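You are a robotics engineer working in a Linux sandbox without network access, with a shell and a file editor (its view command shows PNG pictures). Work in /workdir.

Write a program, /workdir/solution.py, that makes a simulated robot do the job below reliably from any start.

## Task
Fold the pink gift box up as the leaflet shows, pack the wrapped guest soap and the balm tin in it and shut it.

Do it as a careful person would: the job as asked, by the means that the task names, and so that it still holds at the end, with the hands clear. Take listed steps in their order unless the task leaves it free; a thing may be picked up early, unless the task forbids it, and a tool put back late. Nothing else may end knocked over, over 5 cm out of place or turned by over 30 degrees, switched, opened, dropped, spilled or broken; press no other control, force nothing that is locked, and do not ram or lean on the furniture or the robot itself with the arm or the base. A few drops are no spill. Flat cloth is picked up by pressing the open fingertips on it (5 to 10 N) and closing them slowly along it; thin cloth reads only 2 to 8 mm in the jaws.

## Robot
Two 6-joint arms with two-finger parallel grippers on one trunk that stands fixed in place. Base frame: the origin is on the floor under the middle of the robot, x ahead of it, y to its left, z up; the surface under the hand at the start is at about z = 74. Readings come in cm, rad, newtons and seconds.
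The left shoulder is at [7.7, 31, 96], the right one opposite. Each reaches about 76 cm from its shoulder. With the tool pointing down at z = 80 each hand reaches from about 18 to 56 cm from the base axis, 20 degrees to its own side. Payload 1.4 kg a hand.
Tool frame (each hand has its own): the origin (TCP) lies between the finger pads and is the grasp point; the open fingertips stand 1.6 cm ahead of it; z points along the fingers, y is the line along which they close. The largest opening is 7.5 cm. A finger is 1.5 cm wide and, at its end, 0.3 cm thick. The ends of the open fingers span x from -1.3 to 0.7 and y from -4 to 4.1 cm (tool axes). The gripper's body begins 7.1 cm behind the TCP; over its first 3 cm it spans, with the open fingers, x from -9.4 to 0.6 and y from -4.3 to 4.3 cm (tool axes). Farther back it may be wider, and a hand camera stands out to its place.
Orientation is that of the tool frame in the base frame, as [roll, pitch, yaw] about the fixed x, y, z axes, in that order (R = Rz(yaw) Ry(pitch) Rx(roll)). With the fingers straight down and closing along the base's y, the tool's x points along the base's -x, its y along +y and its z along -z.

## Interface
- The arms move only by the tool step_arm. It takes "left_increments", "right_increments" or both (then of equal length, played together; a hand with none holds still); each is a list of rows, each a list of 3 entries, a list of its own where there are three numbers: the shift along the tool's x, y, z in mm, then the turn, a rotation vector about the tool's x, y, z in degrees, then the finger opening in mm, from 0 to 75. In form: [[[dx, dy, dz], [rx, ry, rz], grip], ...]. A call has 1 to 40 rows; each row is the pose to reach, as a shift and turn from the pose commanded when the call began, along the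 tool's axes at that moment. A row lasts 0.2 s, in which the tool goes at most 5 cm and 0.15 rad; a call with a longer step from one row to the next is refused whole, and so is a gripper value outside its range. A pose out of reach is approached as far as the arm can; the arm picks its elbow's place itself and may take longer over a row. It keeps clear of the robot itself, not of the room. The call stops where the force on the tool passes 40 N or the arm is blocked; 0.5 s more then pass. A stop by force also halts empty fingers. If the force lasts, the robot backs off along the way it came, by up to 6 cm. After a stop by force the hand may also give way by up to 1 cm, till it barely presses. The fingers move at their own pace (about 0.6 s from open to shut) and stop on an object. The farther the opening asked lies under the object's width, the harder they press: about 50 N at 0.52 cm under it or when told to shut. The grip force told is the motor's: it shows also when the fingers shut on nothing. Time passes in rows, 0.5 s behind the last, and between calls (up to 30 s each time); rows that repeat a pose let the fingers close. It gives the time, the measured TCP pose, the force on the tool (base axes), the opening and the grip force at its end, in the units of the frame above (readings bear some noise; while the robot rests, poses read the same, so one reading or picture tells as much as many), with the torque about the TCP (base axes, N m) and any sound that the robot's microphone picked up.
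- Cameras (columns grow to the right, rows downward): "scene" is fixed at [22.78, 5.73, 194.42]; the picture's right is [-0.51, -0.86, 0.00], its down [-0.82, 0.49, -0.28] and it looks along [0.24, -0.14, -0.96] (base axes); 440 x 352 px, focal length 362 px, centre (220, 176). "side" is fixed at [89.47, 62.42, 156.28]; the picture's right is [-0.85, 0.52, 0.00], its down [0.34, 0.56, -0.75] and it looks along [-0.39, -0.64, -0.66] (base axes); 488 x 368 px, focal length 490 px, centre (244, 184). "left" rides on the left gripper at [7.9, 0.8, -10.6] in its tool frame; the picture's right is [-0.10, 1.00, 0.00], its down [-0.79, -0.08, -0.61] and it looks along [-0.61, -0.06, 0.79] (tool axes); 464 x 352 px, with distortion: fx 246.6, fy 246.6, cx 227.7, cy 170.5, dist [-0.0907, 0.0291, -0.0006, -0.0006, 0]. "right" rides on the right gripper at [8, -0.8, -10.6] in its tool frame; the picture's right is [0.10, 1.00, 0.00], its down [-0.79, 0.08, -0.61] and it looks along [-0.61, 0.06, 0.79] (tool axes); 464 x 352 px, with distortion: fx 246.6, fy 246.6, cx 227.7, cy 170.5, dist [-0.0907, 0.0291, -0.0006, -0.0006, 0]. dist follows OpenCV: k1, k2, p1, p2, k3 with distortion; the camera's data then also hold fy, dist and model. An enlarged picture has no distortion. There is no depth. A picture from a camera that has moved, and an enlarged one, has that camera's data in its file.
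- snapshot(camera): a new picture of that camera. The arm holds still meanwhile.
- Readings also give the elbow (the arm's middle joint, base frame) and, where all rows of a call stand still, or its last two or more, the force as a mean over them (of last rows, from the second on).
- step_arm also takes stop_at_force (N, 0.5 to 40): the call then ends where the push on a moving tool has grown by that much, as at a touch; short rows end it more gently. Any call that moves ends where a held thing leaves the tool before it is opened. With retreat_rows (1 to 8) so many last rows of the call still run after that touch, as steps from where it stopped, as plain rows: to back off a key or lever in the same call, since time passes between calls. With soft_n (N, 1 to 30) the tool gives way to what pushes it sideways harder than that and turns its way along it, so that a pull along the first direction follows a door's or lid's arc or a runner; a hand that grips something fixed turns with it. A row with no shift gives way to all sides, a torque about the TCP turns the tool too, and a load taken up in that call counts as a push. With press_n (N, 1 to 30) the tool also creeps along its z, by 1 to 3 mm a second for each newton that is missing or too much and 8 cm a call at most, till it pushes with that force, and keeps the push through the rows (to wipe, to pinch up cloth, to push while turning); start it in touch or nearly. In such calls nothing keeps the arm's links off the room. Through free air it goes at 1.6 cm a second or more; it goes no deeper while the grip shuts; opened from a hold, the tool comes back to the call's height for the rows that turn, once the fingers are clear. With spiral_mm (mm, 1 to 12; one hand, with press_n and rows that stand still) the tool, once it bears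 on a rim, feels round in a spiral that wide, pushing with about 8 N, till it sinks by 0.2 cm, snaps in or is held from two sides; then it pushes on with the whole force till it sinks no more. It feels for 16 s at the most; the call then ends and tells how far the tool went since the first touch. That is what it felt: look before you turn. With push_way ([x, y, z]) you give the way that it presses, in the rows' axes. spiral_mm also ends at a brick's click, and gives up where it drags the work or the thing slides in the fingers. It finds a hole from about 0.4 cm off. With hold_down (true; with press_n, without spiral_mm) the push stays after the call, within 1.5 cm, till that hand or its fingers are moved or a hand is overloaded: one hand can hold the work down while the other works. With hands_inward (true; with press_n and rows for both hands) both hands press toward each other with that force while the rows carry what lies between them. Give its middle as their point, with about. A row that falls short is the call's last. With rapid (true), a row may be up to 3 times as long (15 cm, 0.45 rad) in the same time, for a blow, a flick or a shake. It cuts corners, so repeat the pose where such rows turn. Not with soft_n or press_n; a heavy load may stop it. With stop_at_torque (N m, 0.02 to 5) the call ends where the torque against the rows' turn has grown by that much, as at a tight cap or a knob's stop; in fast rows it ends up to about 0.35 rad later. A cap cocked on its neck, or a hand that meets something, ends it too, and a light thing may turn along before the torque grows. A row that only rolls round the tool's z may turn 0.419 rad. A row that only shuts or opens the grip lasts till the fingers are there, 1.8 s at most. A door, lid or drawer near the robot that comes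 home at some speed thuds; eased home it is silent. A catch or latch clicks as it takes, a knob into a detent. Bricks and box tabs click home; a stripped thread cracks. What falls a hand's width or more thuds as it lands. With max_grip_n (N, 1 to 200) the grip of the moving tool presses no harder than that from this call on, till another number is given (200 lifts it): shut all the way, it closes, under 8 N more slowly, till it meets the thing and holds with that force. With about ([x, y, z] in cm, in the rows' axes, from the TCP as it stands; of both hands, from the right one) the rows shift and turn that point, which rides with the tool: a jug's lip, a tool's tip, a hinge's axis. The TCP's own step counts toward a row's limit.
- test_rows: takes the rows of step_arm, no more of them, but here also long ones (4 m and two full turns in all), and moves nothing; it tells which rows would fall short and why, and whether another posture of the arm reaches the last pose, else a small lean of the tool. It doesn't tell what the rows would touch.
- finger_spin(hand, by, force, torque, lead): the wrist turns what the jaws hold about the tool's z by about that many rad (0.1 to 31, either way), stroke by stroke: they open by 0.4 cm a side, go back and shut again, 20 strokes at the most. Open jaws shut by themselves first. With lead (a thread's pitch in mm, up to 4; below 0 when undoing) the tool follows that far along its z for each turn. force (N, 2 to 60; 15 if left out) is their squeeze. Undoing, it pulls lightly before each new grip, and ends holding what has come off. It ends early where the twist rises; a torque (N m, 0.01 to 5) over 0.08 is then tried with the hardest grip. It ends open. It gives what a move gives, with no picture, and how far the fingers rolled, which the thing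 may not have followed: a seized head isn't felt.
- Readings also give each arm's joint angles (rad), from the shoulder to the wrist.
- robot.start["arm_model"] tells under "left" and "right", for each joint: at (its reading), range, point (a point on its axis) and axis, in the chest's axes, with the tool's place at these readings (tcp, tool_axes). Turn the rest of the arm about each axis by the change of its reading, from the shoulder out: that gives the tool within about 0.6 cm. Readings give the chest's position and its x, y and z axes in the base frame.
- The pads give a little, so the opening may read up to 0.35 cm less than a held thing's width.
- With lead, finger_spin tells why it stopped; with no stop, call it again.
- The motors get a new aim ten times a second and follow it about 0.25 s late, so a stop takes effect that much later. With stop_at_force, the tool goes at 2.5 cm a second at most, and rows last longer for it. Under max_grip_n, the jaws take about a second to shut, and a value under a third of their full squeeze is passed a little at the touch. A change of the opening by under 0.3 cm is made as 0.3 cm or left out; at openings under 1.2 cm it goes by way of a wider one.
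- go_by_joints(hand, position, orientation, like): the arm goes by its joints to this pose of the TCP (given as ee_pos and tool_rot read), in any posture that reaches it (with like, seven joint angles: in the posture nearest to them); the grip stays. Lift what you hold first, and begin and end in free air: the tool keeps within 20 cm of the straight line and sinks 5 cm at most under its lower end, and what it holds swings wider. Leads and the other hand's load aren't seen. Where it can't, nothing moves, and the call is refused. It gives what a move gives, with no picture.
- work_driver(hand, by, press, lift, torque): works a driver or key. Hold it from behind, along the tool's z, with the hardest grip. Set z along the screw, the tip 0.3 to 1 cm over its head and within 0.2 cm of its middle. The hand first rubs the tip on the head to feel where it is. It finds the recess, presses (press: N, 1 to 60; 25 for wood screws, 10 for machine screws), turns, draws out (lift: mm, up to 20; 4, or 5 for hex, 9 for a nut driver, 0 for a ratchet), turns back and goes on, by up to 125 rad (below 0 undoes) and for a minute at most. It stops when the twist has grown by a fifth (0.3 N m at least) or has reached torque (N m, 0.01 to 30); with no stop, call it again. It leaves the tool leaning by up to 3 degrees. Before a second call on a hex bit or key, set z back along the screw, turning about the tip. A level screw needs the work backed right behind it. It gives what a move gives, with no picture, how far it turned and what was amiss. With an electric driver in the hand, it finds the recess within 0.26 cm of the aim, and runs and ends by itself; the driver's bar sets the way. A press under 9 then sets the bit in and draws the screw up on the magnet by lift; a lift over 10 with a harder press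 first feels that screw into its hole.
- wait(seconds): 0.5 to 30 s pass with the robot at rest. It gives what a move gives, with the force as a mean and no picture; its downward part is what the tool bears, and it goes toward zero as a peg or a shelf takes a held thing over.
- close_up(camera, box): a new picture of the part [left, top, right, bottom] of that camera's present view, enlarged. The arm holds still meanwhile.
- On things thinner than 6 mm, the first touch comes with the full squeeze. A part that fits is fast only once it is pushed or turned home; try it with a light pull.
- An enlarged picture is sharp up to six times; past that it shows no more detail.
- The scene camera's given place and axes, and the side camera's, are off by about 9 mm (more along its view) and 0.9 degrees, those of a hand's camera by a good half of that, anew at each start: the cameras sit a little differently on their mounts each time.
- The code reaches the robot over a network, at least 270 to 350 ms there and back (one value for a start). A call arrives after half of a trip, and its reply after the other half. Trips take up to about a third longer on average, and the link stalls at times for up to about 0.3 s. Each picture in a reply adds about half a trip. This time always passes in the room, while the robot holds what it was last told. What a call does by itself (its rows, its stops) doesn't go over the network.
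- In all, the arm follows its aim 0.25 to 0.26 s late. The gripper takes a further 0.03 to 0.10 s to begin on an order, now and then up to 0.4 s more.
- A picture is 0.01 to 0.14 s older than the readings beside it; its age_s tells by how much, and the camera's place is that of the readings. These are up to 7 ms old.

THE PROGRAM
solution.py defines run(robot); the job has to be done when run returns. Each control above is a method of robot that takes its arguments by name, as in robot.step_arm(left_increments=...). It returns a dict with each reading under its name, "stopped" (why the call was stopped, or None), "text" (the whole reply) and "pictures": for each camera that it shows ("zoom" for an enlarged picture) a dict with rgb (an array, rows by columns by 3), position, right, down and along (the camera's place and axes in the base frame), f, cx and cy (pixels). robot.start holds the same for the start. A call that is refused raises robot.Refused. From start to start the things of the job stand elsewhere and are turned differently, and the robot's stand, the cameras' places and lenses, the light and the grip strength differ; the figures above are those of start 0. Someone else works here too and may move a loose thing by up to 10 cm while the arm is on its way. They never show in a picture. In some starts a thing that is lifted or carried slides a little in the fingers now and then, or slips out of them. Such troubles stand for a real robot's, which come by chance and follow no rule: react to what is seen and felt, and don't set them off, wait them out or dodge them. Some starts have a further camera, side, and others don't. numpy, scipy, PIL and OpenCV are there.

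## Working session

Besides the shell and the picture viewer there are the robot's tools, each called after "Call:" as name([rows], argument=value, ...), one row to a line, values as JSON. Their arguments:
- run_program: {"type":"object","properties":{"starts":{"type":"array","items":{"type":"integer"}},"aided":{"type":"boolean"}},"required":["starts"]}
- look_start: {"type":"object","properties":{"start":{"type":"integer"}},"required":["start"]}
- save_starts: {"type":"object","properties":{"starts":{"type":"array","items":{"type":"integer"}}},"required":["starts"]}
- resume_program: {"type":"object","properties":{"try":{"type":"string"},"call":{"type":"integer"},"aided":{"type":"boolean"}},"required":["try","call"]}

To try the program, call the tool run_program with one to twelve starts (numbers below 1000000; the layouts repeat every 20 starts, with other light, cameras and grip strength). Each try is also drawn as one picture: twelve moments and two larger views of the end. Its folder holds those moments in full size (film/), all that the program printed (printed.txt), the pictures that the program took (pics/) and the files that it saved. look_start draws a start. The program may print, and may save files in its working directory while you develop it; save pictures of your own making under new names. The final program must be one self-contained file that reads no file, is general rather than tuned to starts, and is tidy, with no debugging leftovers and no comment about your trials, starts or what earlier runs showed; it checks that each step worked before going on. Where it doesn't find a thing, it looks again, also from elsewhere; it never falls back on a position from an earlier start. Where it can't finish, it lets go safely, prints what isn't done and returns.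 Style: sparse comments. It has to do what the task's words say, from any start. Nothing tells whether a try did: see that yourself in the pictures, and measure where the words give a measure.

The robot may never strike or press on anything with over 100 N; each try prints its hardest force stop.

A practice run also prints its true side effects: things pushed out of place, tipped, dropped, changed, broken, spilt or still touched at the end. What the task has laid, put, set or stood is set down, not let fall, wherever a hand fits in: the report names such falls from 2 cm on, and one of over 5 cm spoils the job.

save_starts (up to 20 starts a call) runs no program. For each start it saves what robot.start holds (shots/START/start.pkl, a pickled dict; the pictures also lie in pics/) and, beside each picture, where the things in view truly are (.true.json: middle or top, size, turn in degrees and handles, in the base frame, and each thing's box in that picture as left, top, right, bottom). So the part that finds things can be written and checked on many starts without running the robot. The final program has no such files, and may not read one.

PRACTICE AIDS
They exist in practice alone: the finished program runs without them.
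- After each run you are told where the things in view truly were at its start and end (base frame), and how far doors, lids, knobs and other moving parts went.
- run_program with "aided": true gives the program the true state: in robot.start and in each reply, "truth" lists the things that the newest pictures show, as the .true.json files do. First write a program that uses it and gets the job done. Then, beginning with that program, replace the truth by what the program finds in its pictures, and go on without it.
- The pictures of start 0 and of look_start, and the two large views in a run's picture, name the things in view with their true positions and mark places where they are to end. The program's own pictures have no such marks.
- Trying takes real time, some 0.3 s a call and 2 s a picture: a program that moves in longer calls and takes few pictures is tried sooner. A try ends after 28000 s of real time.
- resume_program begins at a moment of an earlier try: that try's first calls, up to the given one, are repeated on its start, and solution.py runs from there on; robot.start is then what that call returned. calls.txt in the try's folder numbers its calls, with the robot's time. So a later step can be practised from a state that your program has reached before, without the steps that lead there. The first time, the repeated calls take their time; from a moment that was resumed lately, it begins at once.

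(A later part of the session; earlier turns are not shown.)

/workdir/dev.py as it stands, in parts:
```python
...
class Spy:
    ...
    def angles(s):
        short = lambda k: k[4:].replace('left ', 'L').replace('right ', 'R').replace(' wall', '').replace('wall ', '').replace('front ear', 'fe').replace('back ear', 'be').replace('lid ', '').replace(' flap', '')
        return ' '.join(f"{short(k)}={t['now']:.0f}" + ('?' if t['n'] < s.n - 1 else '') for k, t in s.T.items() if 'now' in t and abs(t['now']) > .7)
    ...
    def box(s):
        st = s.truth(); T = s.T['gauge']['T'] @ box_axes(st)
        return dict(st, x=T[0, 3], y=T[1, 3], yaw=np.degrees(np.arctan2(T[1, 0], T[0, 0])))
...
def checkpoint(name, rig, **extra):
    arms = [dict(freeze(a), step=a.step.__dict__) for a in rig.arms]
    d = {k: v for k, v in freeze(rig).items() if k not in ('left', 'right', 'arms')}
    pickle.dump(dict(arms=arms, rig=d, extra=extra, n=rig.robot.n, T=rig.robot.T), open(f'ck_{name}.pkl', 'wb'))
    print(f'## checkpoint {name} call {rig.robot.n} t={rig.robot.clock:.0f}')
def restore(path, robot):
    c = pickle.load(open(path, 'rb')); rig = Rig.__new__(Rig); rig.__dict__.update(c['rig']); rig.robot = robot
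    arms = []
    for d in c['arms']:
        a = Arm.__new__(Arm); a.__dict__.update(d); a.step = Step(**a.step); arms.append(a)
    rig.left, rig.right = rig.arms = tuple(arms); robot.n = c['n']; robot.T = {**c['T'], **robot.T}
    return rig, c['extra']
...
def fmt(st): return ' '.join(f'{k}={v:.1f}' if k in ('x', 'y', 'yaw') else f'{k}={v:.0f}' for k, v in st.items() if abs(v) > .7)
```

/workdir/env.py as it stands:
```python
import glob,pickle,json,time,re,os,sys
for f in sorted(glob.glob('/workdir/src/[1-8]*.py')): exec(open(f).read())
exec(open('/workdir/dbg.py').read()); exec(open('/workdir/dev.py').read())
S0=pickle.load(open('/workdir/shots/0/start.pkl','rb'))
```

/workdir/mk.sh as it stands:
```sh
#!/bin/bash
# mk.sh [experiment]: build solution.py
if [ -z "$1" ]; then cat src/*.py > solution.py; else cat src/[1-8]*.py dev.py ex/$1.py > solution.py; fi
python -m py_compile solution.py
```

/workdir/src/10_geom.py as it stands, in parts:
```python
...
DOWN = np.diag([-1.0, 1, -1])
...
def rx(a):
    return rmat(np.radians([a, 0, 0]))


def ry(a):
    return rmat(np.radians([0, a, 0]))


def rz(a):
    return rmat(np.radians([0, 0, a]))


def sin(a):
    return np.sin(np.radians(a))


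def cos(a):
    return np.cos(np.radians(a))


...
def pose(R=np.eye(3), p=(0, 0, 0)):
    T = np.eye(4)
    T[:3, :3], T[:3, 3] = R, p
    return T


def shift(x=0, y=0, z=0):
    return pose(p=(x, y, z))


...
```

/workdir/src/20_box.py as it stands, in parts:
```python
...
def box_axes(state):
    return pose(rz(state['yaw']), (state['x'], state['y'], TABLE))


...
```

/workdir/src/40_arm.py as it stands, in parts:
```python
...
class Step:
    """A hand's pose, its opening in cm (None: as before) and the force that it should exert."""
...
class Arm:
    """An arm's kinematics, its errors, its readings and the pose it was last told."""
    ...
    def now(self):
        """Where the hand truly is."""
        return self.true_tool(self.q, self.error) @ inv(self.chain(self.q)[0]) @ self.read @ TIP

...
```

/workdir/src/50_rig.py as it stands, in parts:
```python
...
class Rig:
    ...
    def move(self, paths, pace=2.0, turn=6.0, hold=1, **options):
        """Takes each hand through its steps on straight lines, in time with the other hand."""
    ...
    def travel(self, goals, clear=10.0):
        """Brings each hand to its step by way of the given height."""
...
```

```bash
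cd /workdir && cat src/30_vision.py dbg.py mont.py && ls start0 start0/pics && cat ex/e9.py
```

```text
# ---------------------------------------------------------------- pictures

def sample(image, px):
    px = np.float32(px)
    return cv2.remap(image, px[..., 0], px[..., 1], cv2.INTER_LINEAR, borderMode=cv2.BORDER_REPLICATE)


def camera_pose(picture):
    R = np.array([picture['right'], picture['down'], picture['along']]).T
    return pose(Rotation.from_matrix(R).as_matrix(), picture['position'])


class View:
    """A picture with its camera's pose T, its pinkness and the parts that the robot hides."""

    def __init__(self, picture, T):
        self.rgb, self.T = picture['rgb'], T
        self.h, self.w = self.rgb.shape[:2]
        self.f, self.dist = picture['f'], picture.get('dist')
        self.centre = np.array([picture['cx'], picture['cy']]) - 0.5
        R, G, B = cv2.split(cv2.GaussianBlur(self.rgb.astype(np.float32), (0, 0), 0.8) + 8)
        gate = np.clip((np.log(B / G) + 0.3) / 0.15, 0, 1) * np.clip((0.95 - np.log(R / G)) / 0.2, 0, 1)
        self.pink = np.maximum(R + B - 2 * G, 0) * gate
        self.card = (np.log(R / G) > 0.2) & (gate > 0.5) & (R > B) & (self.pink > 15)
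        self.hidden = np.zeros((self.h, self.w), np.uint8)

    def depth(self, points):
        return (points - self.T[:3, 3]) @ self.T[:3, 2]

    def project(self, points, T=None):
        T = self.T if T is None else T
        Q = (points - T[:3, 3]) @ T[:3, :3]
        x, y = (Q[..., i] / np.maximum(Q[..., 2], 0.5) for i in (0, 1))
        if self.dist is not None:
            k1, k2, p1, p2 = self.dist[:4]
            r2 = np.minimum(x * x + y * y, 2.5)
            k = 1 + k1 * r2 + k2 * r2 * r2
            x, y = (x * k + 2 * p1 * x * y + p2 * (r2 + 2 * x * x),
                    y * k + 2 * p2 * x * y + p1 * (r2 + 2 * y * y))
        return np.stack([x, y], -1) * self.f + self.centre

    def shows(self, points, border=3):
        px = self.project(points)
        ok = (self.depth(points) > 3) & (px > border).all(-1) & (px < np.array([self.w, self.h]) - border - 1).all(-1)
        ok[ok] = self.hidden[px[ok][:, 1].astype(int), px[ok][:, 0].astype(int)] == 0
        return ok

    def on_plane(self, px, z):
        xy = (np.asarray(px, float).reshape(-1, 2) - self.centre) / self.f
        if self.dist is not None:
            xy = cv2.undistortPoints(xy[:, None], np.eye(3), np.array(self.dist))[:, 0]
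        rays = np.c_[xy, np.ones(len(xy))] @ self.T[:3, :3].T
        return self.T[:3, 3] + rays * ((z - self.T[2, 3]) / rays[:, 2])[:, None]

    def hide(self, hulls, grow=4):
        for points in hulls:
            points = points[self.depth(points) > 1.5]
            if len(points) > 2:
                hull = cv2.convexHull(np.clip(self.project(points), -5000, 5000).astype(np.int32))
                cv2.fillConvexPoly(self.hidden, hull, 1)
                cv2.polylines(self.hidden, [hull], True, 1, 2 * grow)


class TableMap:
    """A grid over the table; rows run along x and columns along y."""

    def __init__(self, cell, z=TABLE):
        self.cell, self.origin = cell, np.array([-15.0, -85.0])
        X, Y = np.meshgrid(np.arange(-15, 100, cell), np.arange(-85, 70, cell), indexing='ij')
        self.points = np.stack([X, Y, np.full_like(X, z)], -1)

    def pixels(self, points):
        return ((np.asarray(points)[..., :2] - self.origin) / self.cell)[..., ::-1]

    def draw(self, view, image):
        return sample(image, view.project(self.points))


def find_blank(view, near=None):
    """The place of the flat blank that fits the card seen best, and how much of it shows as card."""
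    grid = TableMap(0.6, TABLE + CARD)
    seen = view.shows(grid.points)
    evidence = (grid.draw(view, np.float32(view.card)) * 2 - 1) * seen
    allowed = np.ones_like(seen) if near is None else norm(grid.points[..., :2] - (near['x'], near['y']), axis=-1) < 8
    best = (-np.inf, None)
    for yaw in np.arange(-180, 180, 3) if near is None else near['yaw'] + np.arange(-10, 11, 2):
        shape = np.zeros((105, 105), np.float32)
        for corners in panel_corners({'x': 0, 'y': 0, 'yaw': yaw}):
            cv2.fillPoly(shape, [np.int32(np.round(corners[:, 1::-1] / grid.cell + 52))], 1)
        score = np.where(allowed, cv2.filter2D(evidence, -1, shape, borderType=cv2.BORDER_CONSTANT), -np.inf)
        at = np.unravel_index(np.argmax(score), score.shape)
        if score[at] / shape.sum() > best[0]:
            best = (score[at] / shape.sum(), {'x': grid.points[at][0], 'y': grid.points[at][1], 'yaw': float(yaw)})
    return best[1], best[0]


def ray_hits(frames, eye, points):
    """The part of the way from the eye to each point at which each panel is met."""
    hits = np.full((len(frames), len(points)), np.inf)
    for i, (T, (normals, limits)) in enumerate(zip(frames, BOUNDS)):
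        e, d = (eye - T[:3, 3]) @ T[:3, :3], (points - eye) @ T[:3, :3]
        t = (np.sign(e[2]) * CARD / 2 - e[2]) / np.where(abs(d[:, 2]) < 1e-9, 1e-9, d[:, 2])
        inside = ((e[:2] + t[:, None] * d[:, :2]) @ normals.T < limits + 0.03).all(1) & (t > 0)
        hits[i, inside] = t[inside]
    return hits


def place_points(frames, panel, local):
    return np.einsum('nij,nj->ni', frames[panel, :3, :3], local) + frames[panel, :3, 3]


class Rim:
    """The card's edges that a view should show, matched to the edges found up to reach pixels off."""

    def __init__(self, view, state, reach):
        self.view = view
        frames, eye = panel_frames(state), view.T[:3, 3]
        facing = np.sign(np.einsum('ij,ij->i', eye - frames[:, :3, 3], frames[:, :3, 2]))
        local = np.c_[RIM_UV, facing[RIM_PANEL] * CARD / 2]
        P = place_points(frames, RIM_PANEL, local)
        out = np.einsum('nij,nj->ni', frames[RIM_PANEL, :3, :2], RIM_OUT)
        px = view.project(P)
        along = view.project(P + 0.05 * np.cross(frames[RIM_PANEL, :3, 2], out)) - px
        normal = np.c_[along[:, 1], -along[:, 0]] / (norm(along, axis=1)[:, None] + 1e-9)
        breadth = np.sum(normal * (view.project(P + 0.05 * out) - px), 1) * 20
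        normal *= np.sign(breadth)[:, None]
        ok = view.shows(P) & (abs(breadth) * view.depth(P) > 0.15 * view.f)
        distance = norm(P - eye, axis=1)
        hits = ray_hits(frames, eye, P - 0.1 * out)
        hits[RIM_PANEL, np.arange(len(P))] = np.inf
        ok &= (hits.min(0) - 1) * distance > -0.25
        hits = ray_hits(frames, eye, P + 0.4 * out)
        hits[0, (RIM_PANEL == 0) & (abs(RIM_UV) < (5, 8.5)).all(1)] = np.inf
        ok &= (hits.min(0) - 1) * distance > 0.8
        self.panel, self.local, self.px, self.normal = RIM_PANEL[ok], local[ok], px[ok], normal[ok]
        self.seen, self.weight = self.px, np.zeros(0)
        if ok.any():
            self.match(reach)

    def match(self, reach):
        steps = np.arange(-reach - 2, reach + 3)
        px = self.px[:, None] + steps[None, :, None] * self.normal[:, None]
        m, hidden = sample(self.view.pink, px), sample(self.view.hidden, px) > 0
        drop = m[:, 1:-3] - m[:, 3:-1] + 0.5 * (m[:, :-4] - m[:, 4:])
        drop /= 1.5 * np.maximum(m[:, :-4], m[:, 1:-3]) + 20
        drop[hidden[:, 4:] | hidden[:, :-4]] = 0
        steps = steps[2:-2]
        k = np.clip(np.argmax(drop * (1 - 0.4 * (steps / reach) ** 2), 1), 1, len(steps) - 2)
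        a, b, c = (drop[np.arange(len(k)), k + j] for j in (-1, 0, 1))
        offset = steps[k] + np.clip(0.5 * (a - c) / np.minimum(a - 2 * b + c, -1e-6), -1, 1)
        self.seen = self.px + offset[:, None] * self.normal
        self.weight = np.clip((b - 0.1) / 0.25, 0, 1)

    def error(self, frames, T=None):
        px = self.view.project(place_points(frames, self.panel, self.local), T)
        return np.sum((px - self.seen) * self.normal, 1)


def robust_fit(error, weight, x, sigma, scale, rounds=2):
    """Fits x, held toward zero by sigma; returns x and its information matrix."""
    for _ in range(rounds):
        e = error(x)
        J = np.stack([(error(x + 1e-3 * s * d) - e) / (1e-3 * s) for s, d in zip(sigma, np.eye(len(x)))], 1)
        step = np.zeros(len(x))
        for _ in range(4):
            w = weight / (1 + ((e + J @ step) / scale) ** 2) ** 2 / (2 * scale) ** 2
            H = J.T @ (J * w[:, None]) + np.diag(sigma ** -2.0)
            step = -np.linalg.solve(H, J.T @ (w * e) + x / sigma ** 2)
        x = x + step
    return x, H


def locate_camera(view, state):
    """Moves the view's camera till the box fits; returns the pose's information matrix, or None."""
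    start, frames, x = view.T, panel_frames(state), np.zeros(6)
    for reach in (24, 14, 8, 4, 3):
        rim = Rim(view, state, reach)
        if len(rim.weight) < 80:
            return None
        x, H = robust_fit(lambda x: rim.error(frames, start @ nudge(x)), rim.weight, x,
                          np.repeat([1.5, 0.05], 3), reach / 3)
        view.T = start @ nudge(x)
    return H if np.mean((rim.weight > 0.3) & (abs(rim.error(frames)) < 2)) > 0.65 else None


def fingertip_ray(picture):
    """Where the one dark finger in an enlarged picture ends, on the camera's unit plane."""
    f, level = picture['f'], cv2.GaussianBlur(picture['rgb'].max(2), (0, 0), 1.0)
    quarter = len(level) // 4
    dark = level < 0.6 * np.percentile(level[-quarter:], 5) + 0.4 * np.median(level[:quarter])
    n, labels, stats, _ = cv2.connectedComponentsWithStats(
        cv2.morphologyEx(np.uint8(dark), cv2.MORPH_OPEN, np.ones((5, 5))))
    if n < 2:
        return None
    rows, cols = np.nonzero(labels == 1 + np.argmax(stats[1:, 4]))
    end = rows < rows.min() + 0.01 * f
    return np.array([cols[end].mean() + 0.5 - picture['cx'], rows[end].mean() - 0.006 * f + 0.5 - picture['cy']]) / f


import glob,pickle
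def getlog(tag='-'):
    run=sorted(glob.glob('runs/*'))[-1] if tag=='-' else sorted(glob.glob(f'runs/{tag}*'))[-1]
    return pickle.load(open(glob.glob(run+'/**/log.pkl',recursive=True)[0],'rb'))
def true_state(things):
    T={t['name'].replace('pink gift box','box').strip():t for t in things}
    b=T['box']; c=np.array(b['centre']); yaw=b['yaw']+90
    ref={'left wall top':(0,15.98),'right wall top':(0,-15.98),'left outer wall':(0,12.24),'right outer wall':(0,-12.24),'back wall':(9.05,0),'front wall':(-9.05,0),'left back ear':(8.91,11),'right back ear':(8.91,-11),'left front ear':(-8.92,11),'right front ear':(-8.92,-11),'lid':(17.92,0),'left inner wall':(0,19.66),'right inner wall':(0,-19.66)}
    A=[(0,0)];Bq=[c[:2]]
    for k,v in ref.items():
        if 'box '+k in T: A.append(v);Bq.append(T['box '+k]['centre'][:2])
    A=np.array(A)@[1,1j];Bq=np.array(Bq)@[1,1j]
    r=np.sum((Bq-Bq.mean())*np.conj(A-A.mean())); r/=abs(r); o=Bq.mean()-r*A.mean()
    return dict(x=o.real,y=o.imag,z=74.0,yaw=np.degrees(np.angle(r)))
def draw(view,rim=None,state=None,k=1):
    im=view.rgb.copy(); im[view.hidden>0]=im[view.hidden>0]//2+np.array([0,0,60],np.uint8)
    im=cv2.resize(im,None,fx=k,fy=k,interpolation=cv2.INTER_CUBIC)
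    if rim is None and state is not None: rim=match_rim(view,state,3)
    if rim is not None:
        for p,w,o in zip(rim['px'],rim['weight'],rim['offset']):
            cv2.circle(im,tuple(np.round((p+.5)*k-.5).astype(int)),1,(0,255,0) if w>.3 and abs(o)<2 else (255,255,0),-1)
    return im
def grid(ims,cols=3,out='v/a.png'):
    H=max(i.shape[0] for i in ims);W=max(i.shape[1] for i in ims)
    ims=[np.pad(i,((0,H-i.shape[0]),(0,W-i.shape[1]),(0,0))) for i in ims]
    while len(ims)%cols: ims.append(ims[0]*0)
    cv2.imwrite(out,np.vstack([np.hstack(ims[i:i+cols]) for i in range(0,len(ims),cols)])[...,::-1])
def tool(r,h): return pose(Rot.from_euler('xyz',r[h+'_tool_rot']).as_matrix(),r[h+'_ee_pos'])
import sys,glob,cv2,numpy as np,os
def mont(files,out='v/a.png',cols=4,w=440):
    ims=[]
    for f in files:
        im=cv2.imread(f); h=int(w*0.78)
        k=min(w/im.shape[1],h/im.shape[0]); im=cv2.resize(im,None,fx=k,fy=k,interpolation=cv2.INTER_CUBIC if k>1 else cv2.INTER_AREA)
        t=np.zeros((h,w,3),np.uint8); t[:im.shape[0],:im.shape[1]]=im[:h,:w]
        cv2.putText(t,os.path.basename(f)[:-4],(3,14),0,.5,(0,255,255),1); ims.append(t)
    while len(ims)%cols: ims.append(ims[0]*0)
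    cv2.imwrite(out,np.vstack([np.hstack(ims[i:i+cols]) for i in range(0,len(ims),cols)]))
if __name__=='__main__':
    run=sys.argv[1]
    run=sorted(glob.glob('runs/*'))[-1] if run=='-' else sorted(glob.glob(f'runs/{run}*'))[-1]
    fs=[f for f in sorted(glob.glob(run+'/pics/*.png')) if not os.path.basename(f).startswith('000')]
    sel=sys.argv[2] if len(sys.argv)>2 else ':'
    fs=eval(f'fs[{sel}]') if ':' in sel else [fs[int(i)] for i in sel.split(',')]
    mont(fs,cols=int(sys.argv[3]) if len(sys.argv)>3 else 4,w=int(sys.argv[4]) if len(sys.argv)>4 else 400); print(run,len(fs))
start0:
pics

start0/pics:
000_left.json
000_left.png
000_right.json
000_right.png
000_scene.json
000_scene.png
000_side.json
000_side.png
def run(robot):
    robot=Spy(robot); rig,ex=restore('/workdir/runs/012_start4/ck_cal.pkl',robot); robot.set_gauge(ex['box'])
    L,R=rig.arms; box=robot.box(); goal=dict(x=39,y=-17,yaw=-95)
    H={L:(rx(-35)@DOWN,(-3,7,.3)),R:(rx(15)@ry(-15)@DOWN,(18,-5,.3))}
    at=lambda a,B,dz=0: pose(H[a][0],apply(B,H[a][1])+(0,0,dz))
    for _ in range(2):
        Bs=[blend(box_axes(box),box_axes(goal),t) for t in np.linspace(0,1,3+int(abs(goal['yaw']-box['yaw'])/8))]
        rig.travel({a:Step(at(a,Bs[0],2),0) for a in H},2)
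        paths={}
        for a in H:
            paths[a]=[Step(at(a,Bs[0])),Step(at(a,Bs[0]),force=(0,0,-4))]
            for A,B in zip(Bs,Bs[1:]):
                d=at(a,B)[:3,3]-at(a,A)[:3,3]; paths[a].append(Step(at(a,B),force=2.2*d/norm(d)+(0,0,-4)))
            paths[a]+=[Step(at(a,Bs[-1])),Step(at(a,Bs[-1],3))]
        rig.move(paths,pace=1.0); box=robot.box(); print('dragged',fmt(box))
    checkpoint('drag',rig,box=box)
    B=box_axes(box)
    def S(u,z,tilt,v=0,force=(0,0,0),grip=0): return Step(B@pose(rx(10*(tilt>12))@ry(tilt)@rz(90)@DOWN,(u,v,z)),grip,B[:3,:3]@force)
    rig.travel({L:S(-3.5,2.5,-50),R:S(31,2,5)})
    rig.move({L:[S(-3.5,.3,-50),S(-3.5,.3,-50,force=(0,0,-9))],R:[S(31,0,5),S(31,0,5,force=(0,0,-1.5))]},pace=.7)
    rig.move({R:[S(29.5,0,5,force=(-2,0,-.7))]},pace=.4); print('in',tipin(R,box),R.force,robot.angles())
    def arc(r,a): return 5.65+r*cos(a),r*sin(a)
    for a,r,t in((5,23.4,5),(12,23.3,5),(20,23,10),(28,22.3,20),(35,21,30)):
        rig.move({R:[S(*arc(r,a),t)]},pace=.8); print(a,tipin(R,box),robot.angles())
    rig.robot.snapshot(camera='side')
    for u,z,t in((20,10,45),(16,8,55),(12,5,60),(9.5,4.2,60)):
        rig.move({R:[S(u,z,t)]},pace=1); print(u,z,tipin(R,box),robot.angles())
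    rig.robot.snapshot(camera='side')
    def push(a,r=5):
        u,z=arc(r,a); f=.085*np.radians(a)/r*100; n=np.array([-sin(a),0,cos(a)])
        return S(u-.3*n[0],z-.3*n[2],np.interp(a,[45,90,130,175],[60,45,25,5]),force=f*n)
    for a in (70,90,110,130):
        rig.move({R:[push(a)]},pace=1); print(a,tipin(R,box),robot.angles(),fmt(robot.box())[:26])
    rig.robot.snapshot(camera='side')
    checkpoint('130',rig,box=box)
    rig.move({L:[S(-3.5,.5,-50),S(-9,2,-50),S(-21,3,-50)]}); print('out',robot.angles(),fmt(robot.box())[:26])
    for a in (145,160,170,178):
        rig.move({R:[push(a)]},pace=1); print(a,tipin(R,box),robot.angles(),fmt(robot.box())[:26])
    rig.robot.snapshot(camera='side')
    checkpoint('178',rig,box=box)
    for a in (160,140,120,100,80,60):
        s=push(a); s.force*=max(0,(a-85)/90)*178/a
        rig.move({R:[s]},pace=1); print(a,tipin(R,box),robot.angles(),fmt(robot.box())[:26])
    rig.robot.snapshot(camera='side')
    checkpoint('up',rig,box=box)
```

View /workdir/start0/pics/000_side.png

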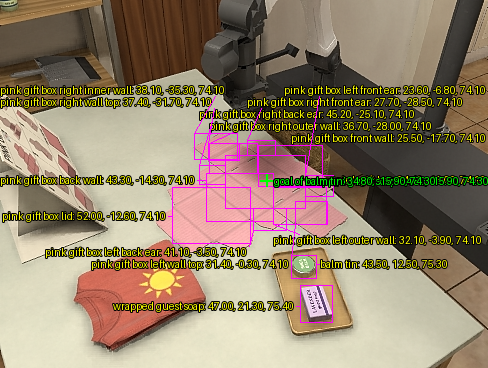

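View /workdir/start0/pics/000_scene.png

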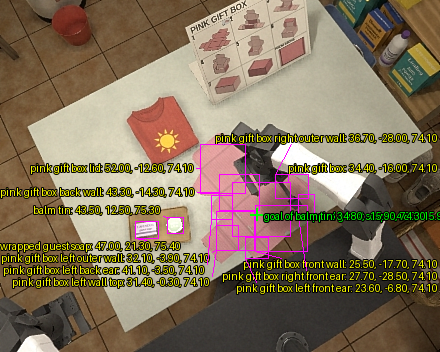

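```bash
cd /workdir && cat > ex/e12.py <<'EOF'
def run(robot):
    robot=Spy(robot); rig,ex=restore('/workdir/runs/015_start4/ck_drag.pkl',robot)
    L,R=rig.arms; box=robot.box(); B=box_axes(box)
    H=B@shift(-5.65)@rz4(180)
    def S(x,z,tilt,y=-3,force=(0,0,0),grip=0,lean=0,flip=-1,H=H):
        return Step(H@pose(rx(flip*lean)@ry(tilt)@rz(90*flip)@DOWN,(x,y,z))@shift(y=flip*grip/2),grip,H[:3,:3]@force)
    def A(a,r,t,fr=0,ft=0,grip=5,lean=0,off=0): return S(r*cos(a)+off*sin(a),r*sin(a)-off*cos(a),t,force=fr*np.array([cos(a),0,sin(a)])+ft*np.array([-sin(a),0,cos(a)]),grip=grip,lean=lean)
    def show(t): print(t,(inv(H)@L.now()@shift(y=L.width/2))[:3,3],robot.angles(),fmt(robot.box())[:24])
    hold=lambda z,f=0: S(-9.5,z,-50,y=0,force=(0,0,-f))
    rig.travel({R:hold(2.5),L:S(8.5,2,16,grip=5)})
    rig.move({R:[hold(.3),hold(.3,10)],L:[S(8.5,.08,16,grip=5),S(8.5,.08,16,force=(0,0,-1.5),grip=5)]},pace=.7)
    rig.move({L:[S(6.8,.08,16,force=(-3,0,-1),grip=5),A(5,6.8,16,-3)]},pace=.5); show('in')
    for a in (15,30,45):
        rig.move({L:[A(a,6.8,16,-3,a/30)]},pace=.5); show(a)
    rig.move({L:[A(45,9,16)]},pace=1); show('off')
    rig.move({L:[S(9,.5,45)]},pace=2); show('low')
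    checkpoint('low',rig,box=box)
    def push(a,rest,r=5): return A(a,r,np.interp(a,[20,90,130,175],[55,50,35,15]),0,.17*np.radians(max(0,a-rest))/r*100,0,0,.3)
    rig.move({L:[S(6,.4,55),push(30,15),push(60,28),push(90,42)]},pace=1); show(90)
    for top in (130,150,165,175,182):
        rig.move({L:[push(a,top/2) for a in np.linspace(90,top,5)]},pace=1,hold=3); show(top)
        if top==182: robot.snapshot(camera='side')
        rig.move({L:[push(a,top/2) for a in np.linspace(top,top/2-20,6)]},pace=1,hold=3); show('  rest')
    checkpoint('up',rig,box=box)
    robot.wait(seconds=20); show('later')
    rig.move({L:[S(3,9,30),S(-2,9,0),S(-2,5,0)]})
    for a in (70,50,30):
        rig.move({L:[A(b,5,0,0,-.17*np.radians(90-b)/5*100,0,0,-.4) for b in np.linspace(90,a,4)]},pace=1,hold=3); show(a)
        rig.move({L:[A(b,5,0,0,0,0,0,-.4) for b in np.linspace(a,110,4)]},pace=1,hold=3); show('  rest')
def rz4(a): return pose(rz(a))
EOF
./mk.sh e12
```

```text
(no output)
```

Call:
resume_program(try="015_start4", call=45, aided=true)

```text
start 4: the program ran to its end; ended at 174 s after 28 calls; force stops 0; side effects: gift box is still touched; picture: runs/020_start4/film.png
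truly, at the start (base frame, cm): pink gift box middle [32.2, -17.3, 74.1], turned -93.0 degrees; wrapped guest soap middle [43.8, 26.1, 75.4], turned -95.0 degrees; pink gift box inside top [32.6, -17.4, 74.3], turned -93.0 degrees; balm tin middle [43.0, 16.8, 75.3], turned -95.0 degrees; pink gift box back wall middle [41.2, -17.8, 74.1], turned to -0.0 degrees (shut 90.0, open 0.0); pink gift box left inner wall middle [33.1, 2.3, 74.1], turned to 0.0 degrees (shut 90.0, open 0.0); pink gift box left wall top middle [32.9, -1.4, 74.1], turned to 0.0 degrees (shut 90.0, open 0.0); pink gift box left back ear middle [41.6, -6.8, 74.1], turned to 0.0 degrees (shut 90.0, open 0.0); pink gift box left outer wall middle [32.7, -5.1, 74.1], turned to -0.0 degrees (shut 90.0, open 0.0); pink gift box front wall middle [23.1, -16.9, 74.1], turned to -0.0 degrees (shut 90.0, open 0.0); pink gift box right back ear middle [40.5, -28.8, 74.1], turned to 0.0 degrees (shut 90.0, open 0.0); pink gift box right outer wall middle [31.6, -29.6, 74.1], turned to -0.0 degrees (shut 90.0, open 0.0); pink gift box lid middle [50.1, -18.2, 74.1], turned to -0.0 degrees (shut 90.0, open 0.0); pink gift box left front ear middle [23.8, -5.9, 74.1], turned to -0.0 degrees (shut 90.0, open 0.0); pink gift box left lid wing middle [50.6, -8.0, 74.1], turned to 0.0 degrees (shut 90.0, open 0.0); bamboo tray middle [43.4, 22.0, 74.6], turned -95.0 degrees
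truly, at the end (base frame, cm): pink gift box middle [37.3, -18.4, 74.1], turned 177.0 degrees; wrapped guest soap middle [43.8, 26.1, 75.4], turned -95.0 degrees; pink gift box inside top [37.3, -18.8, 74.3], turned 177.0 degrees; balm tin middle [43.0, 16.8, 75.3], turned -95.0 degrees; pink gift box back wall middle [36.9, -27.4, 74.2], turned to 0.1 degrees (shut 90.0, open 0.0); pink gift box front wall middle [37.7, -9.4, 74.2], turned to -0.0 degrees (shut 90.0, open 0.0); pink gift box left front ear middle [48.7, -10.0, 74.2], turned to 0.0 degrees (shut 90.0, open 0.0); pink gift box left back ear middle [47.9, -27.8, 74.2], turned to 0.2 degrees (shut 90.0, open 0.0); pink gift box right back ear middle [25.9, -26.8, 74.2], turned to 0.3 degrees (shut 90.0, open 0.0); pink gift box left outer wall middle [49.5, -19.0, 74.2], turned to 0.1 degrees (shut 90.0, open 0.0); pink gift box right outer wall middle [25.0, -17.8, 74.2], turned to 0.1 degrees (shut 90.0, open 0.0); pink gift box lid middle [36.4, -36.3, 74.2], turned to -0.1 degrees (shut 90.0, open 0.0); pink gift box right front ear middle [26.7, -9.0, 74.2], turned to 0.1 degrees (shut 90.0, open 0.0); pink gift box left wall top middle [53.2, -19.1, 74.2], turned to -0.1 degrees (shut 90.0, open 0.0); pink gift box right wall top middle [21.3, -17.6, 74.2], turned to -0.0 degrees (shut 90.0, open 0.0); pink gift box left lid wing middle [46.6, -36.8, 74.2], turned to 0.2 degrees (shut 90.0, open 0.0)
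truly, parts that move: pink gift box back wall turns from 90 (shut) to 0 (open) degrees: -0 at the start, -0 to 0.1 on the way, 0.1 at the end; pink gift box left inner wall turns from 90 (shut) to 0 (open) degrees: 0 at the start, 0 to 0 on the way, 0 at the end; pink gift box left wall top turns from 90 (shut) to 0 (open) degrees: 0 at the start, -0.1 to 0 on the way, -0.1 at the end; pink gift box left back ear turns from 90 (shut) to 0 (open) degrees: 0 at the start, 0 to 0.2 on the way, 0.2 at the end; pink gift box left outer wall turns from 90 (shut) to 0 (open) degrees: -0 at the start, -0 to 0.1 on the way, 0.1 at the end; pink gift box front wall turns from 90 (shut) to 0 (open) degrees: -0 at the start, -0 to 0.9 on the way, -0 at the end; pink gift box right back ear turns from 90 (shut) to 0 (open) degrees: 0 at the start, 0 to 0.3 on the way, 0.3 at the end; pink gift box right outer wall turns from 90 (shut) to 0 (open) degrees: -0 at the start, -0 to 0.1 on the way, 0.1 at the end
 and 0.035 rad)
165 [-4.12 -2.38 -0.43]  x=37.9 y=-17.9 yaw=-92.0
  rest [ 2.51 -2.98  3.9 ]  x=37.9 y=-17.9 yaw=-92.0
   [61] >> left hand out of reach, approached as far as the arm can: row 11 (row 11: the arm can't take that pose from this posture; short by 1.5 cm and 0.122 rad)
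175 [-4.02 -2.58 -0.03]  x=37.9 y=-17.9 yaw=-92.0
   [62] >> left hand out of reach, approached as far as the arm can: row 1 (row 1: the arm can't take that pose from this posture; short by 0.5 cm and 0.035 rad)
  rest [-4.11 -2.69  0.2 ]  x=37.9 y=-17.9 yaw=-92.0
   [63] >> left hand out of reach, approached as far as the arm can: row 14 (row 14: the arm can't take that pose from this posture; short by 0.8 cm and 0.052 rad)
182 [-4.25 -2.75  0.15]  x=37.9 y=-17.9 yaw=-91.9
   [65] >> left hand out of reach, approached as far as the arm can: row 1 (row 1: the arm can't take that pose from this posture; short by 0.7 cm and 0.035 rad)
  rest [-4.17 -2.67  0.15]  x=37.9 y=-17.9 yaw=-91.9
## checkpoint up call 65 t=143
later [-4.17 -2.67  0.15]  x=37.9 y=-17.9 yaw=-92.2
   [67] >> left hand out of reach, approached as far as the arm can: row 9 (row 9: the arm can't take that pose from this posture; short by 0.5 cm and 0.035 rad)
   [68] >> left hand out of reach, approached as far as the arm can: row 1 (row 1: the arm can't take that pose from this posture; short by 0.8 cm and 0.052 rad)
70 [ 0.81 -2.5   7.94]  x=37.9 y=-17.9 yaw=-92.2
   [69] >> left hand out of reach, approached as far as the arm can: row 1 (row 1: the arm can't take that pose from this posture; short by 0.7 cm and 0.052 rad)
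  rest [ 0.87 -2.39  7.72]  x=37.9 y=-17.9 yaw=-92.2
   [70] >> left hand out of reach, approached as far as the arm can: row 1 (row 1: the arm can't take that pose from this posture; short by 0.6 cm and 0.052 rad)
50 [ 0.87 -2.41  7.76]  x=37.9 y=-17.9 yaw=-92.2
   [71] >> left hand out of reach, approached as far as the arm can: row 1 (row 1: the arm can't take that pose from this posture; short by 0.4 cm and 0.017 rad)
  rest [ 1.53 -2.06  6.46]  x=37.9 y=-17.9 yaw=-92.1
   [72] >> left hand out of reach, approached as far as the arm can: row 1 (row 1: the arm can't take that pose from this posture; short by 1.0 cm and 0.052 rad)
30 [ 1.53 -2.05  6.44]  x=37.9 y=-17.9 yaw=-92.1
   [73] >> left hand out of reach, approached as far as the arm can: row 4 (row 4: the arm can't take that pose from this posture; short by 0.8 cm and 0.035 rad)
  rest [ 3.03 -2.5   4.52]  x=37.9 y=-17.9 yaw=-92.1
```

```bash
cd /workdir && head -22 runs/020_start4/printed.txt | cut -c1-200; python -c "
exec(open('env.py').read())
a=Arm(S0,'left'); print(a.range, a.shoulder, a.upper,a.fore,a.neck,a.wrist)"
```

```text
in [ 6.49 -2.98  0.2 ]  x=37.6 y=-17.1 yaw=-88.6
15 [ 6.34 -3.09  0.77] front=1 x=37.6 y=-17.1 yaw=-88.6
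30 [ 4.35 -3.45  2.85] front=1 x=37.6 y=-17.1 yaw=-88.6
45 [ 3.04 -3.56  4.84] front=1 x=37.6 y=-17.1 yaw=-88.6
off [ 6.24 -3.03  5.66] front=1 x=37.6 y=-17.1 yaw=-88.6
low [ 8.87 -3.23  0.47] front=1 x=37.6 y=-17.1 yaw=-88.6
## checkpoint low call 53 t=109
90 [-0.5  -2.33  4.43]  x=37.9 y=-18.0 yaw=-92.2
130 [-3.65 -2.74  3.57]  x=37.9 y=-18.0 yaw=-92.2
  rest [ 3.59 -3.16  3.27]  x=37.9 y=-18.0 yaw=-92.0
150 [-4.33 -2.67  1.19]  x=37.9 y=-18.0 yaw=-92.0
  rest [ 3.09 -2.74  3.08]  x=37.9 y=-18.0 yaw=-92.0
   [59] >> left hand out of reach, approached as far as the arm can: row 12 (row 12: the arm can't take that pose from this posture; short by 0.4 cm and 0.035 rad)
165 [-4.12 -2.38 -0.43]  x=37.9 y=-17.9 yaw=-92.0
  rest [ 2.51 -2.98  3.9 ]  x=37.9 y=-17.9 yaw=-92.0
   [61] >> left hand out of reach, approached as far as the arm can: row 11 (row 11: the arm can't take that pose from this posture; short by 1.5 cm and 0.122 rad)
175 [-4.02 -2.58 -0.03]  x=37.9 y=-17.9 yaw=-92.0
   [62] >> left hand out of reach, approached as far as the arm can: row 1 (row 1: the arm can't take that pose from this posture; short by 0.5 cm and 0.035 rad)
  rest [-4.11 -2.69  0.2 ]  x=37.9 y=-17.9 yaw=-92.0
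   [63] >> left hand out of reach, approached as far as the arm can: row 14 (row 14: the arm can't take that pose from this posture; short by 0.8 cm and 0.052 rad)
182 [-4.25 -2.75  0.15]  x=37.9 y=-17.9 yaw=-91.9
   [65] >> left hand out of reach, approached as far as the arm can: row 1 (row 1: the arm can't take that pose from this posture; short by 0.7 cm and 0.035 rad)
[[-2.58  3.02]
 [-1.54  2.06]
 [ 0.03  3.05]
 [-1.54  1.54]
 [ 0.03  3.11]
 [-2.06  2.06]] [ 6.02 30.   96.  ] 26.399062503952976 25.228822826640165 7.3963689323164346 [ -4.4    0.   -18.23]
```

View /workdir/runs/020_start4/film.png

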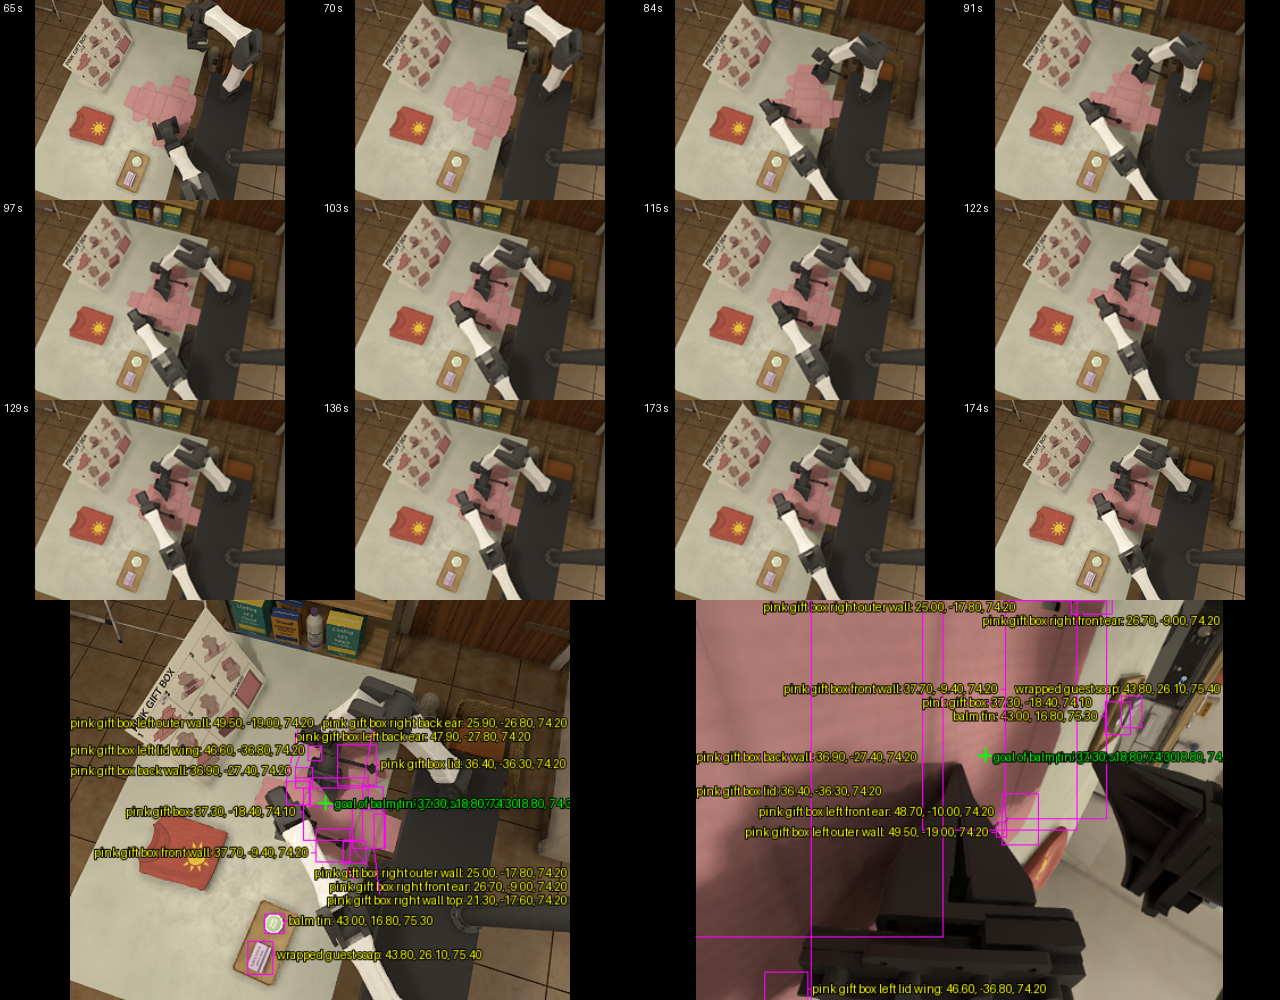

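```bash
cd /workdir && cat > ex/e13.py <<'EOF'
def run(robot):
    robot=Spy(robot); rig,ex=restore('/workdir/runs/015_start4/ck_drag.pkl',robot)
    L,R=rig.arms; box=robot.box(); B=box_axes(box)
    for arm,oth,H,flip,r0,y0,hx,name in ((L,R,B@shift(-5.65)@pose(rz(180)),-1,6.8,-3,-9,'front'),(R,L,B@shift(23.3),1,6.1,0,-4,'tuck')):
        def S(x,z,tilt,y=y0,force=(0,0,0),grip=0,lean=0):
            return Step(H@pose(rx(flip*lean)@ry(tilt)@rz(90*flip)@DOWN,(x,y,z))@shift(y=flip*grip/2),grip,H[:3,:3]@force)
        def A(a,r,t,fr=0,ft=0,grip=6,lean=0,off=0): return S(r*cos(a)+off*sin(a),r*sin(a)-off*cos(a),t,force=fr*np.array([cos(a),0,sin(a)])+ft*np.array([-sin(a),0,cos(a)]),grip=grip,lean=lean)
        tip=lambda: (inv(H)@arm.now()@shift(y=-flip*arm.width/2))[[0,2],3]
        hold=lambda z,f=0: S(hx if arm is L else -14,z,-50,y=0,force=(0,0,-f))
        rig.travel({oth:hold(2.5),arm:S(r0+1.5,2,16,grip=6)})
        rig.move({oth:[hold(.3),hold(.3,12)]},pace=.7)
        for t in (6,12,20):
            for down,inw in ((2,3),(4,3),(4,6),(6,6)):
                b=robot.box(); H=box_axes(b)@inv(B)@H; B=box_axes(b)
                rig.move({arm:[S(r0+1.5,1,t,grip=6),S(r0+1.5,.05,t,grip=6),S(r0+1.5,.05,t,force=(0,0,-down),grip=6)]},pace=.7); p0=tip()
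                rig.move({arm:[S(r0+1,.05,t,force=(-.6*down,0,-down),grip=6),S(r0,.05,t,force=(-.6*down-inw,0,-down),grip=6)]},pace=.5); p1=tip()
                rig.move({arm:[S(r0,.05,t,force=(-inw,0,0),grip=6),A(9 if arm is L else 5,r0,t,-inw)]},pace=.3,hold=2); p2=tip()
                print(name,t,down,inw,p0,p1,p2,robot.angles())
                rig.move({arm:[A(5,r0,t,0),S(r0+1.5,1,t,grip=6)]},pace=.7)
        rig.move({oth:[hold(2.5)]})
EOF
./mk.sh e13
```

```text
(no output)
```

Call:
resume_program(try="015_start4", call=45, aided=true)

```text
start 4: the program ran to its end; ended at 310 s after 102 calls; force stops 0; side effects: none; picture: runs/021_start4/film.png
truly, at the start (base frame, cm): pink gift box middle [32.2, -17.3, 74.1], turned -93.0 degrees; wrapped guest soap middle [43.8, 26.1, 75.4], turned -95.0 degrees; pink gift box inside top [32.6, -17.4, 74.3], turned -93.0 degrees; balm tin middle [43.0, 16.8, 75.3], turned -95.0 degrees; pink gift box back wall middle [41.2, -17.8, 74.1], turned to -0.0 degrees (shut 90.0, open 0.0); pink gift box left inner wall middle [33.1, 2.3, 74.1], turned to 0.0 degrees (shut 90.0, open 0.0); pink gift box left wall top middle [32.9, -1.4, 74.1], turned to 0.0 degrees (shut 90.0, open 0.0); pink gift box left back ear middle [41.6, -6.8, 74.1], turned to 0.0 degrees (shut 90.0, open 0.0); pink gift box left outer wall middle [32.7, -5.1, 74.1], turned to -0.0 degrees (shut 90.0, open 0.0); pink gift box front wall middle [23.1, -16.9, 74.1], turned to -0.0 degrees (shut 90.0, open 0.0); pink gift box right back ear middle [40.5, -28.8, 74.1], turned to 0.0 degrees (shut 90.0, open 0.0); pink gift box right outer wall middle [31.6, -29.6, 74.1], turned to -0.0 degrees (shut 90.0, open 0.0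); pink gift box lid middle [50.1, -18.2, 74.1], turned to -0.0 degrees (shut 90.0, open 0.0); pink gift box left front ear middle [23.8, -5.9, 74.1], turned to -0.0 degrees (shut 90.0, open 0.0); pink gift box left lid wing middle [50.6, -8.0, 74.1], turned to 0.0 degrees (shut 90.0, open 0.0); bamboo tray middle [43.4, 22.0, 74.6], turned -95.0 degrees
truly, at the end (base frame, cm): pink gift box middle [37.0, -17.7, 74.1], turned -180.0 degrees; wrapped guest soap middle [43.8, 26.1, 75.4], turned -95.0 degrees; pink gift box inside top [37.0, -18.1, 74.3], turned -180.0 degrees; balm tin middle [43.0, 16.8, 75.3], turned -95.0 degrees; pink gift box back wall middle [37.0, -26.7, 74.1], turned to -0.0 degrees (shut 90.0, open 0.0); pink gift box tuck flap middle [37.1, -44.1, 74.3], turned to 0.1 degrees (shut 90.0, open 0.0); pink gift box lid middle [37.1, -35.6, 74.2], turned to 0.5 degrees (shut 90.0, open 0.0); pink gift box right back ear middle [26.0, -26.6, 74.2], turned to 0.3 degrees (shut 90.0, open 0.0); pink gift box left back ear middle [48.0, -26.5, 74.2], turned to 0.1 degrees (shut 90.0, open 0.0); pink gift box right outer wall middle [24.8, -17.7, 74.2], turned to 0.1 degrees (shut 90.0, open 0.0); pink gift box right lid wing middle [26.9, -35.6, 74.2], turned to 0.1 degrees (shut 90.0, open 0.0); pink gift box left lid wing middle [47.3, -35.5, 74.2], turned to 0.1 degrees (shut 90.0, open 0.0); pink gift box left outer wall middle [49.3, -17.6, 74.2], turned to 0.1 degrees (shut 90.0, open 0.0); pink gift box front wall middle [37.0, -8.6, 74.2], turned to 1.1 degrees (shut 90.0, open 0.0); pink gift box right wall top middle [21.0, -17.7, 74.2], turned to 0.0 degrees (shut 90.0, open 0.0); pink gift box left wall top middle [53.0, -17.6, 74.2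], turned to -0.1 degrees (shut 90.0, open 0.0)
truly, parts that move: pink gift box back wall turns from 90 (shut) to 0 (open) degrees: -0 at the start, -0 to -0 on the way, -0 at the end; pink gift box left inner wall turns from 90 (shut) to 0 (open) degrees: 0 at the start, 0 to 0 on the way, 0 at the end; pink gift box left wall top turns from 90 (shut) to 0 (open) degrees: 0 at the start, -0.1 to 0 on the way, -0.1 at the end; pink gift box left back ear turns from 90 (shut) to 0 (open) degrees: 0 at the start, 0 to 0.1 on the way, 0.1 at the end; pink gift box left outer wall turns from 90 (shut) to 0 (open) degrees: -0 at the start, -0 to 0.1 on the way, 0.1 at the end; pink gift box front wall turns from 90 (shut) to 0 (open) degrees: -0 at the start, -0 to 2.9 on the way, 1.1 at the end; pink gift box right back ear turns from 90 (shut) to 0 (open) degrees: 0 at the start, 0 to 0.3 on the way, 0.3 at the end; pink gift box right outer wall turns from 90 (shut) to 0 (open) degrees: -0 at the start, -0 to 0.3 on the way, 0.1 at the end
front 6 2 3 [ 8.25 -0.07] [6.42 0.04] [6.49 0.13] front=1
front 6 4 3 [ 8.18 -0.1 ] [ 6.99 -0.04] [6.51 0.29] front=3
front 6 4 6 [ 8.32 -0.07] [6.25 0.03] [6.37 0.17] front=2
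front 6 6 6 [ 8.38 -0.07] [ 6.26 -0.05] [6.35 0.06] front=1
front 12 2 3 [ 8.43 -0.01] [6.44 0.04] [6.47 0.18] front=2
front 12 4 3 [ 8.18 -0.02] [6.4  0.01] [6.5  0.14] front=2
front 12 4 6 [ 8.32 -0.02] [6.26 0.  ] [6.33 0.21] front=2
front 12 6 6 [ 8.44 -0.06] [6.2  0.03] [6.32 0.23] front=2
front 20 2 3 [ 8.1  -0.01] [6.42 0.07] [6.46 0.16] front=1
front 20 4 3 [ 8.39 -0.01] [6.5  0.05] [6.54 0.17] front=2
front 20 4 6 [ 8.24 -0.02] [6.34 0.1 ] [6.42 0.2 ] front=1
front 20 6 6 [ 8.27 -0.02] [6.27 0.03] [6.36 0.21] front=1
tuck 6 2 3 [7.48 0.  ] [6.21 0.  ] [6.23 0.05] front=1
tuck 6 4 3 [ 7.57 -0.02] [ 6.18 -0.01] [6.2  0.04] front=1
tuck 6 4 6 [7.61 0.01] [ 6.02 -0.01] [6.08 0.01] front=1 lid=1
tuck 6 6 6 [ 7.58 -0.01] [ 5.99 -0.05] [6.07 0.04] front=1 lid=1
tuck 12 2 3 [7.35 0.06] [6.17 0.05] [6.2  0.07] front=1
tuck 12 4 3 [7.46 0.06] [6.12 0.05] [6.18 0.12] front=1
tuck 12 4 6 [7.62 0.03] [6.01 0.03] [6.09 0.08] front=1
tuck 12 6 6 [7.37 0.01] [5.97 0.03] [6.09 0.07] front=1
tuck 20 2 3 [7.42 0.1 ] [6.15 0.13] [6.19 0.17] front=1
tuck 20 4 3 [7.51 0.05] [6.14 0.11] [6.18 0.15] front=1
tuck 20 4 6 [7.45 0.07] [6.02 0.11] [6.08 0.15] front=1
tuck 20 6 6 [7.48 0.05] [6.02 0.1 ] [6.1  0.15] front=1
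```

```bash
cd /workdir && cat runs/021_start4/printed.txt | cut -c1-150
```

```text
front 6 2 3 [ 8.25 -0.07] [6.42 0.04] [6.49 0.13] front=1
front 6 4 3 [ 8.18 -0.1 ] [ 6.99 -0.04] [6.51 0.29] front=3
front 6 4 6 [ 8.32 -0.07] [6.25 0.03] [6.37 0.17] front=2
front 6 6 6 [ 8.38 -0.07] [ 6.26 -0.05] [6.35 0.06] front=1
front 12 2 3 [ 8.43 -0.01] [6.44 0.04] [6.47 0.18] front=2
front 12 4 3 [ 8.18 -0.02] [6.4  0.01] [6.5  0.14] front=2
front 12 4 6 [ 8.32 -0.02] [6.26 0.  ] [6.33 0.21] front=2
front 12 6 6 [ 8.44 -0.06] [6.2  0.03] [6.32 0.23] front=2
front 20 2 3 [ 8.1  -0.01] [6.42 0.07] [6.46 0.16] front=1
front 20 4 3 [ 8.39 -0.01] [6.5  0.05] [6.54 0.17] front=2
front 20 4 6 [ 8.24 -0.02] [6.34 0.1 ] [6.42 0.2 ] front=1
front 20 6 6 [ 8.27 -0.02] [6.27 0.03] [6.36 0.21] front=1
tuck 6 2 3 [7.48 0.  ] [6.21 0.  ] [6.23 0.05] front=1
tuck 6 4 3 [ 7.57 -0.02] [ 6.18 -0.01] [6.2  0.04] front=1
tuck 6 4 6 [7.61 0.01] [ 6.02 -0.01] [6.08 0.01] front=1 lid=1
tuck 6 6 6 [ 7.58 -0.01] [ 5.99 -0.05] [6.07 0.04] front=1 lid=1
tuck 12 2 3 [7.35 0.06] [6.17 0.05] [6.2  0.07] front=1
tuck 12 4 3 [7.46 0.06] [6.12 0.05] [6.18 0.12] front=1
tuck 12 4 6 [7.62 0.03] [6.01 0.03] [6.09 0.08] front=1
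tuck 12 6 6 [7.37 0.01] [5.97 0.03] [6.09 0.07] front=1
tuck 20 2 3 [7.42 0.1 ] [6.15 0.13] [6.19 0.17] front=1
tuck 20 4 3 [7.51 0.05] [6.14 0.11] [6.18 0.15] front=1
tuck 20 4 6 [7.45 0.07] [6.02 0.11] [6.08 0.15] front=1
tuck 20 6 6 [7.48 0.05] [6.02 0.1 ] [6.1  0.15] front=1
```

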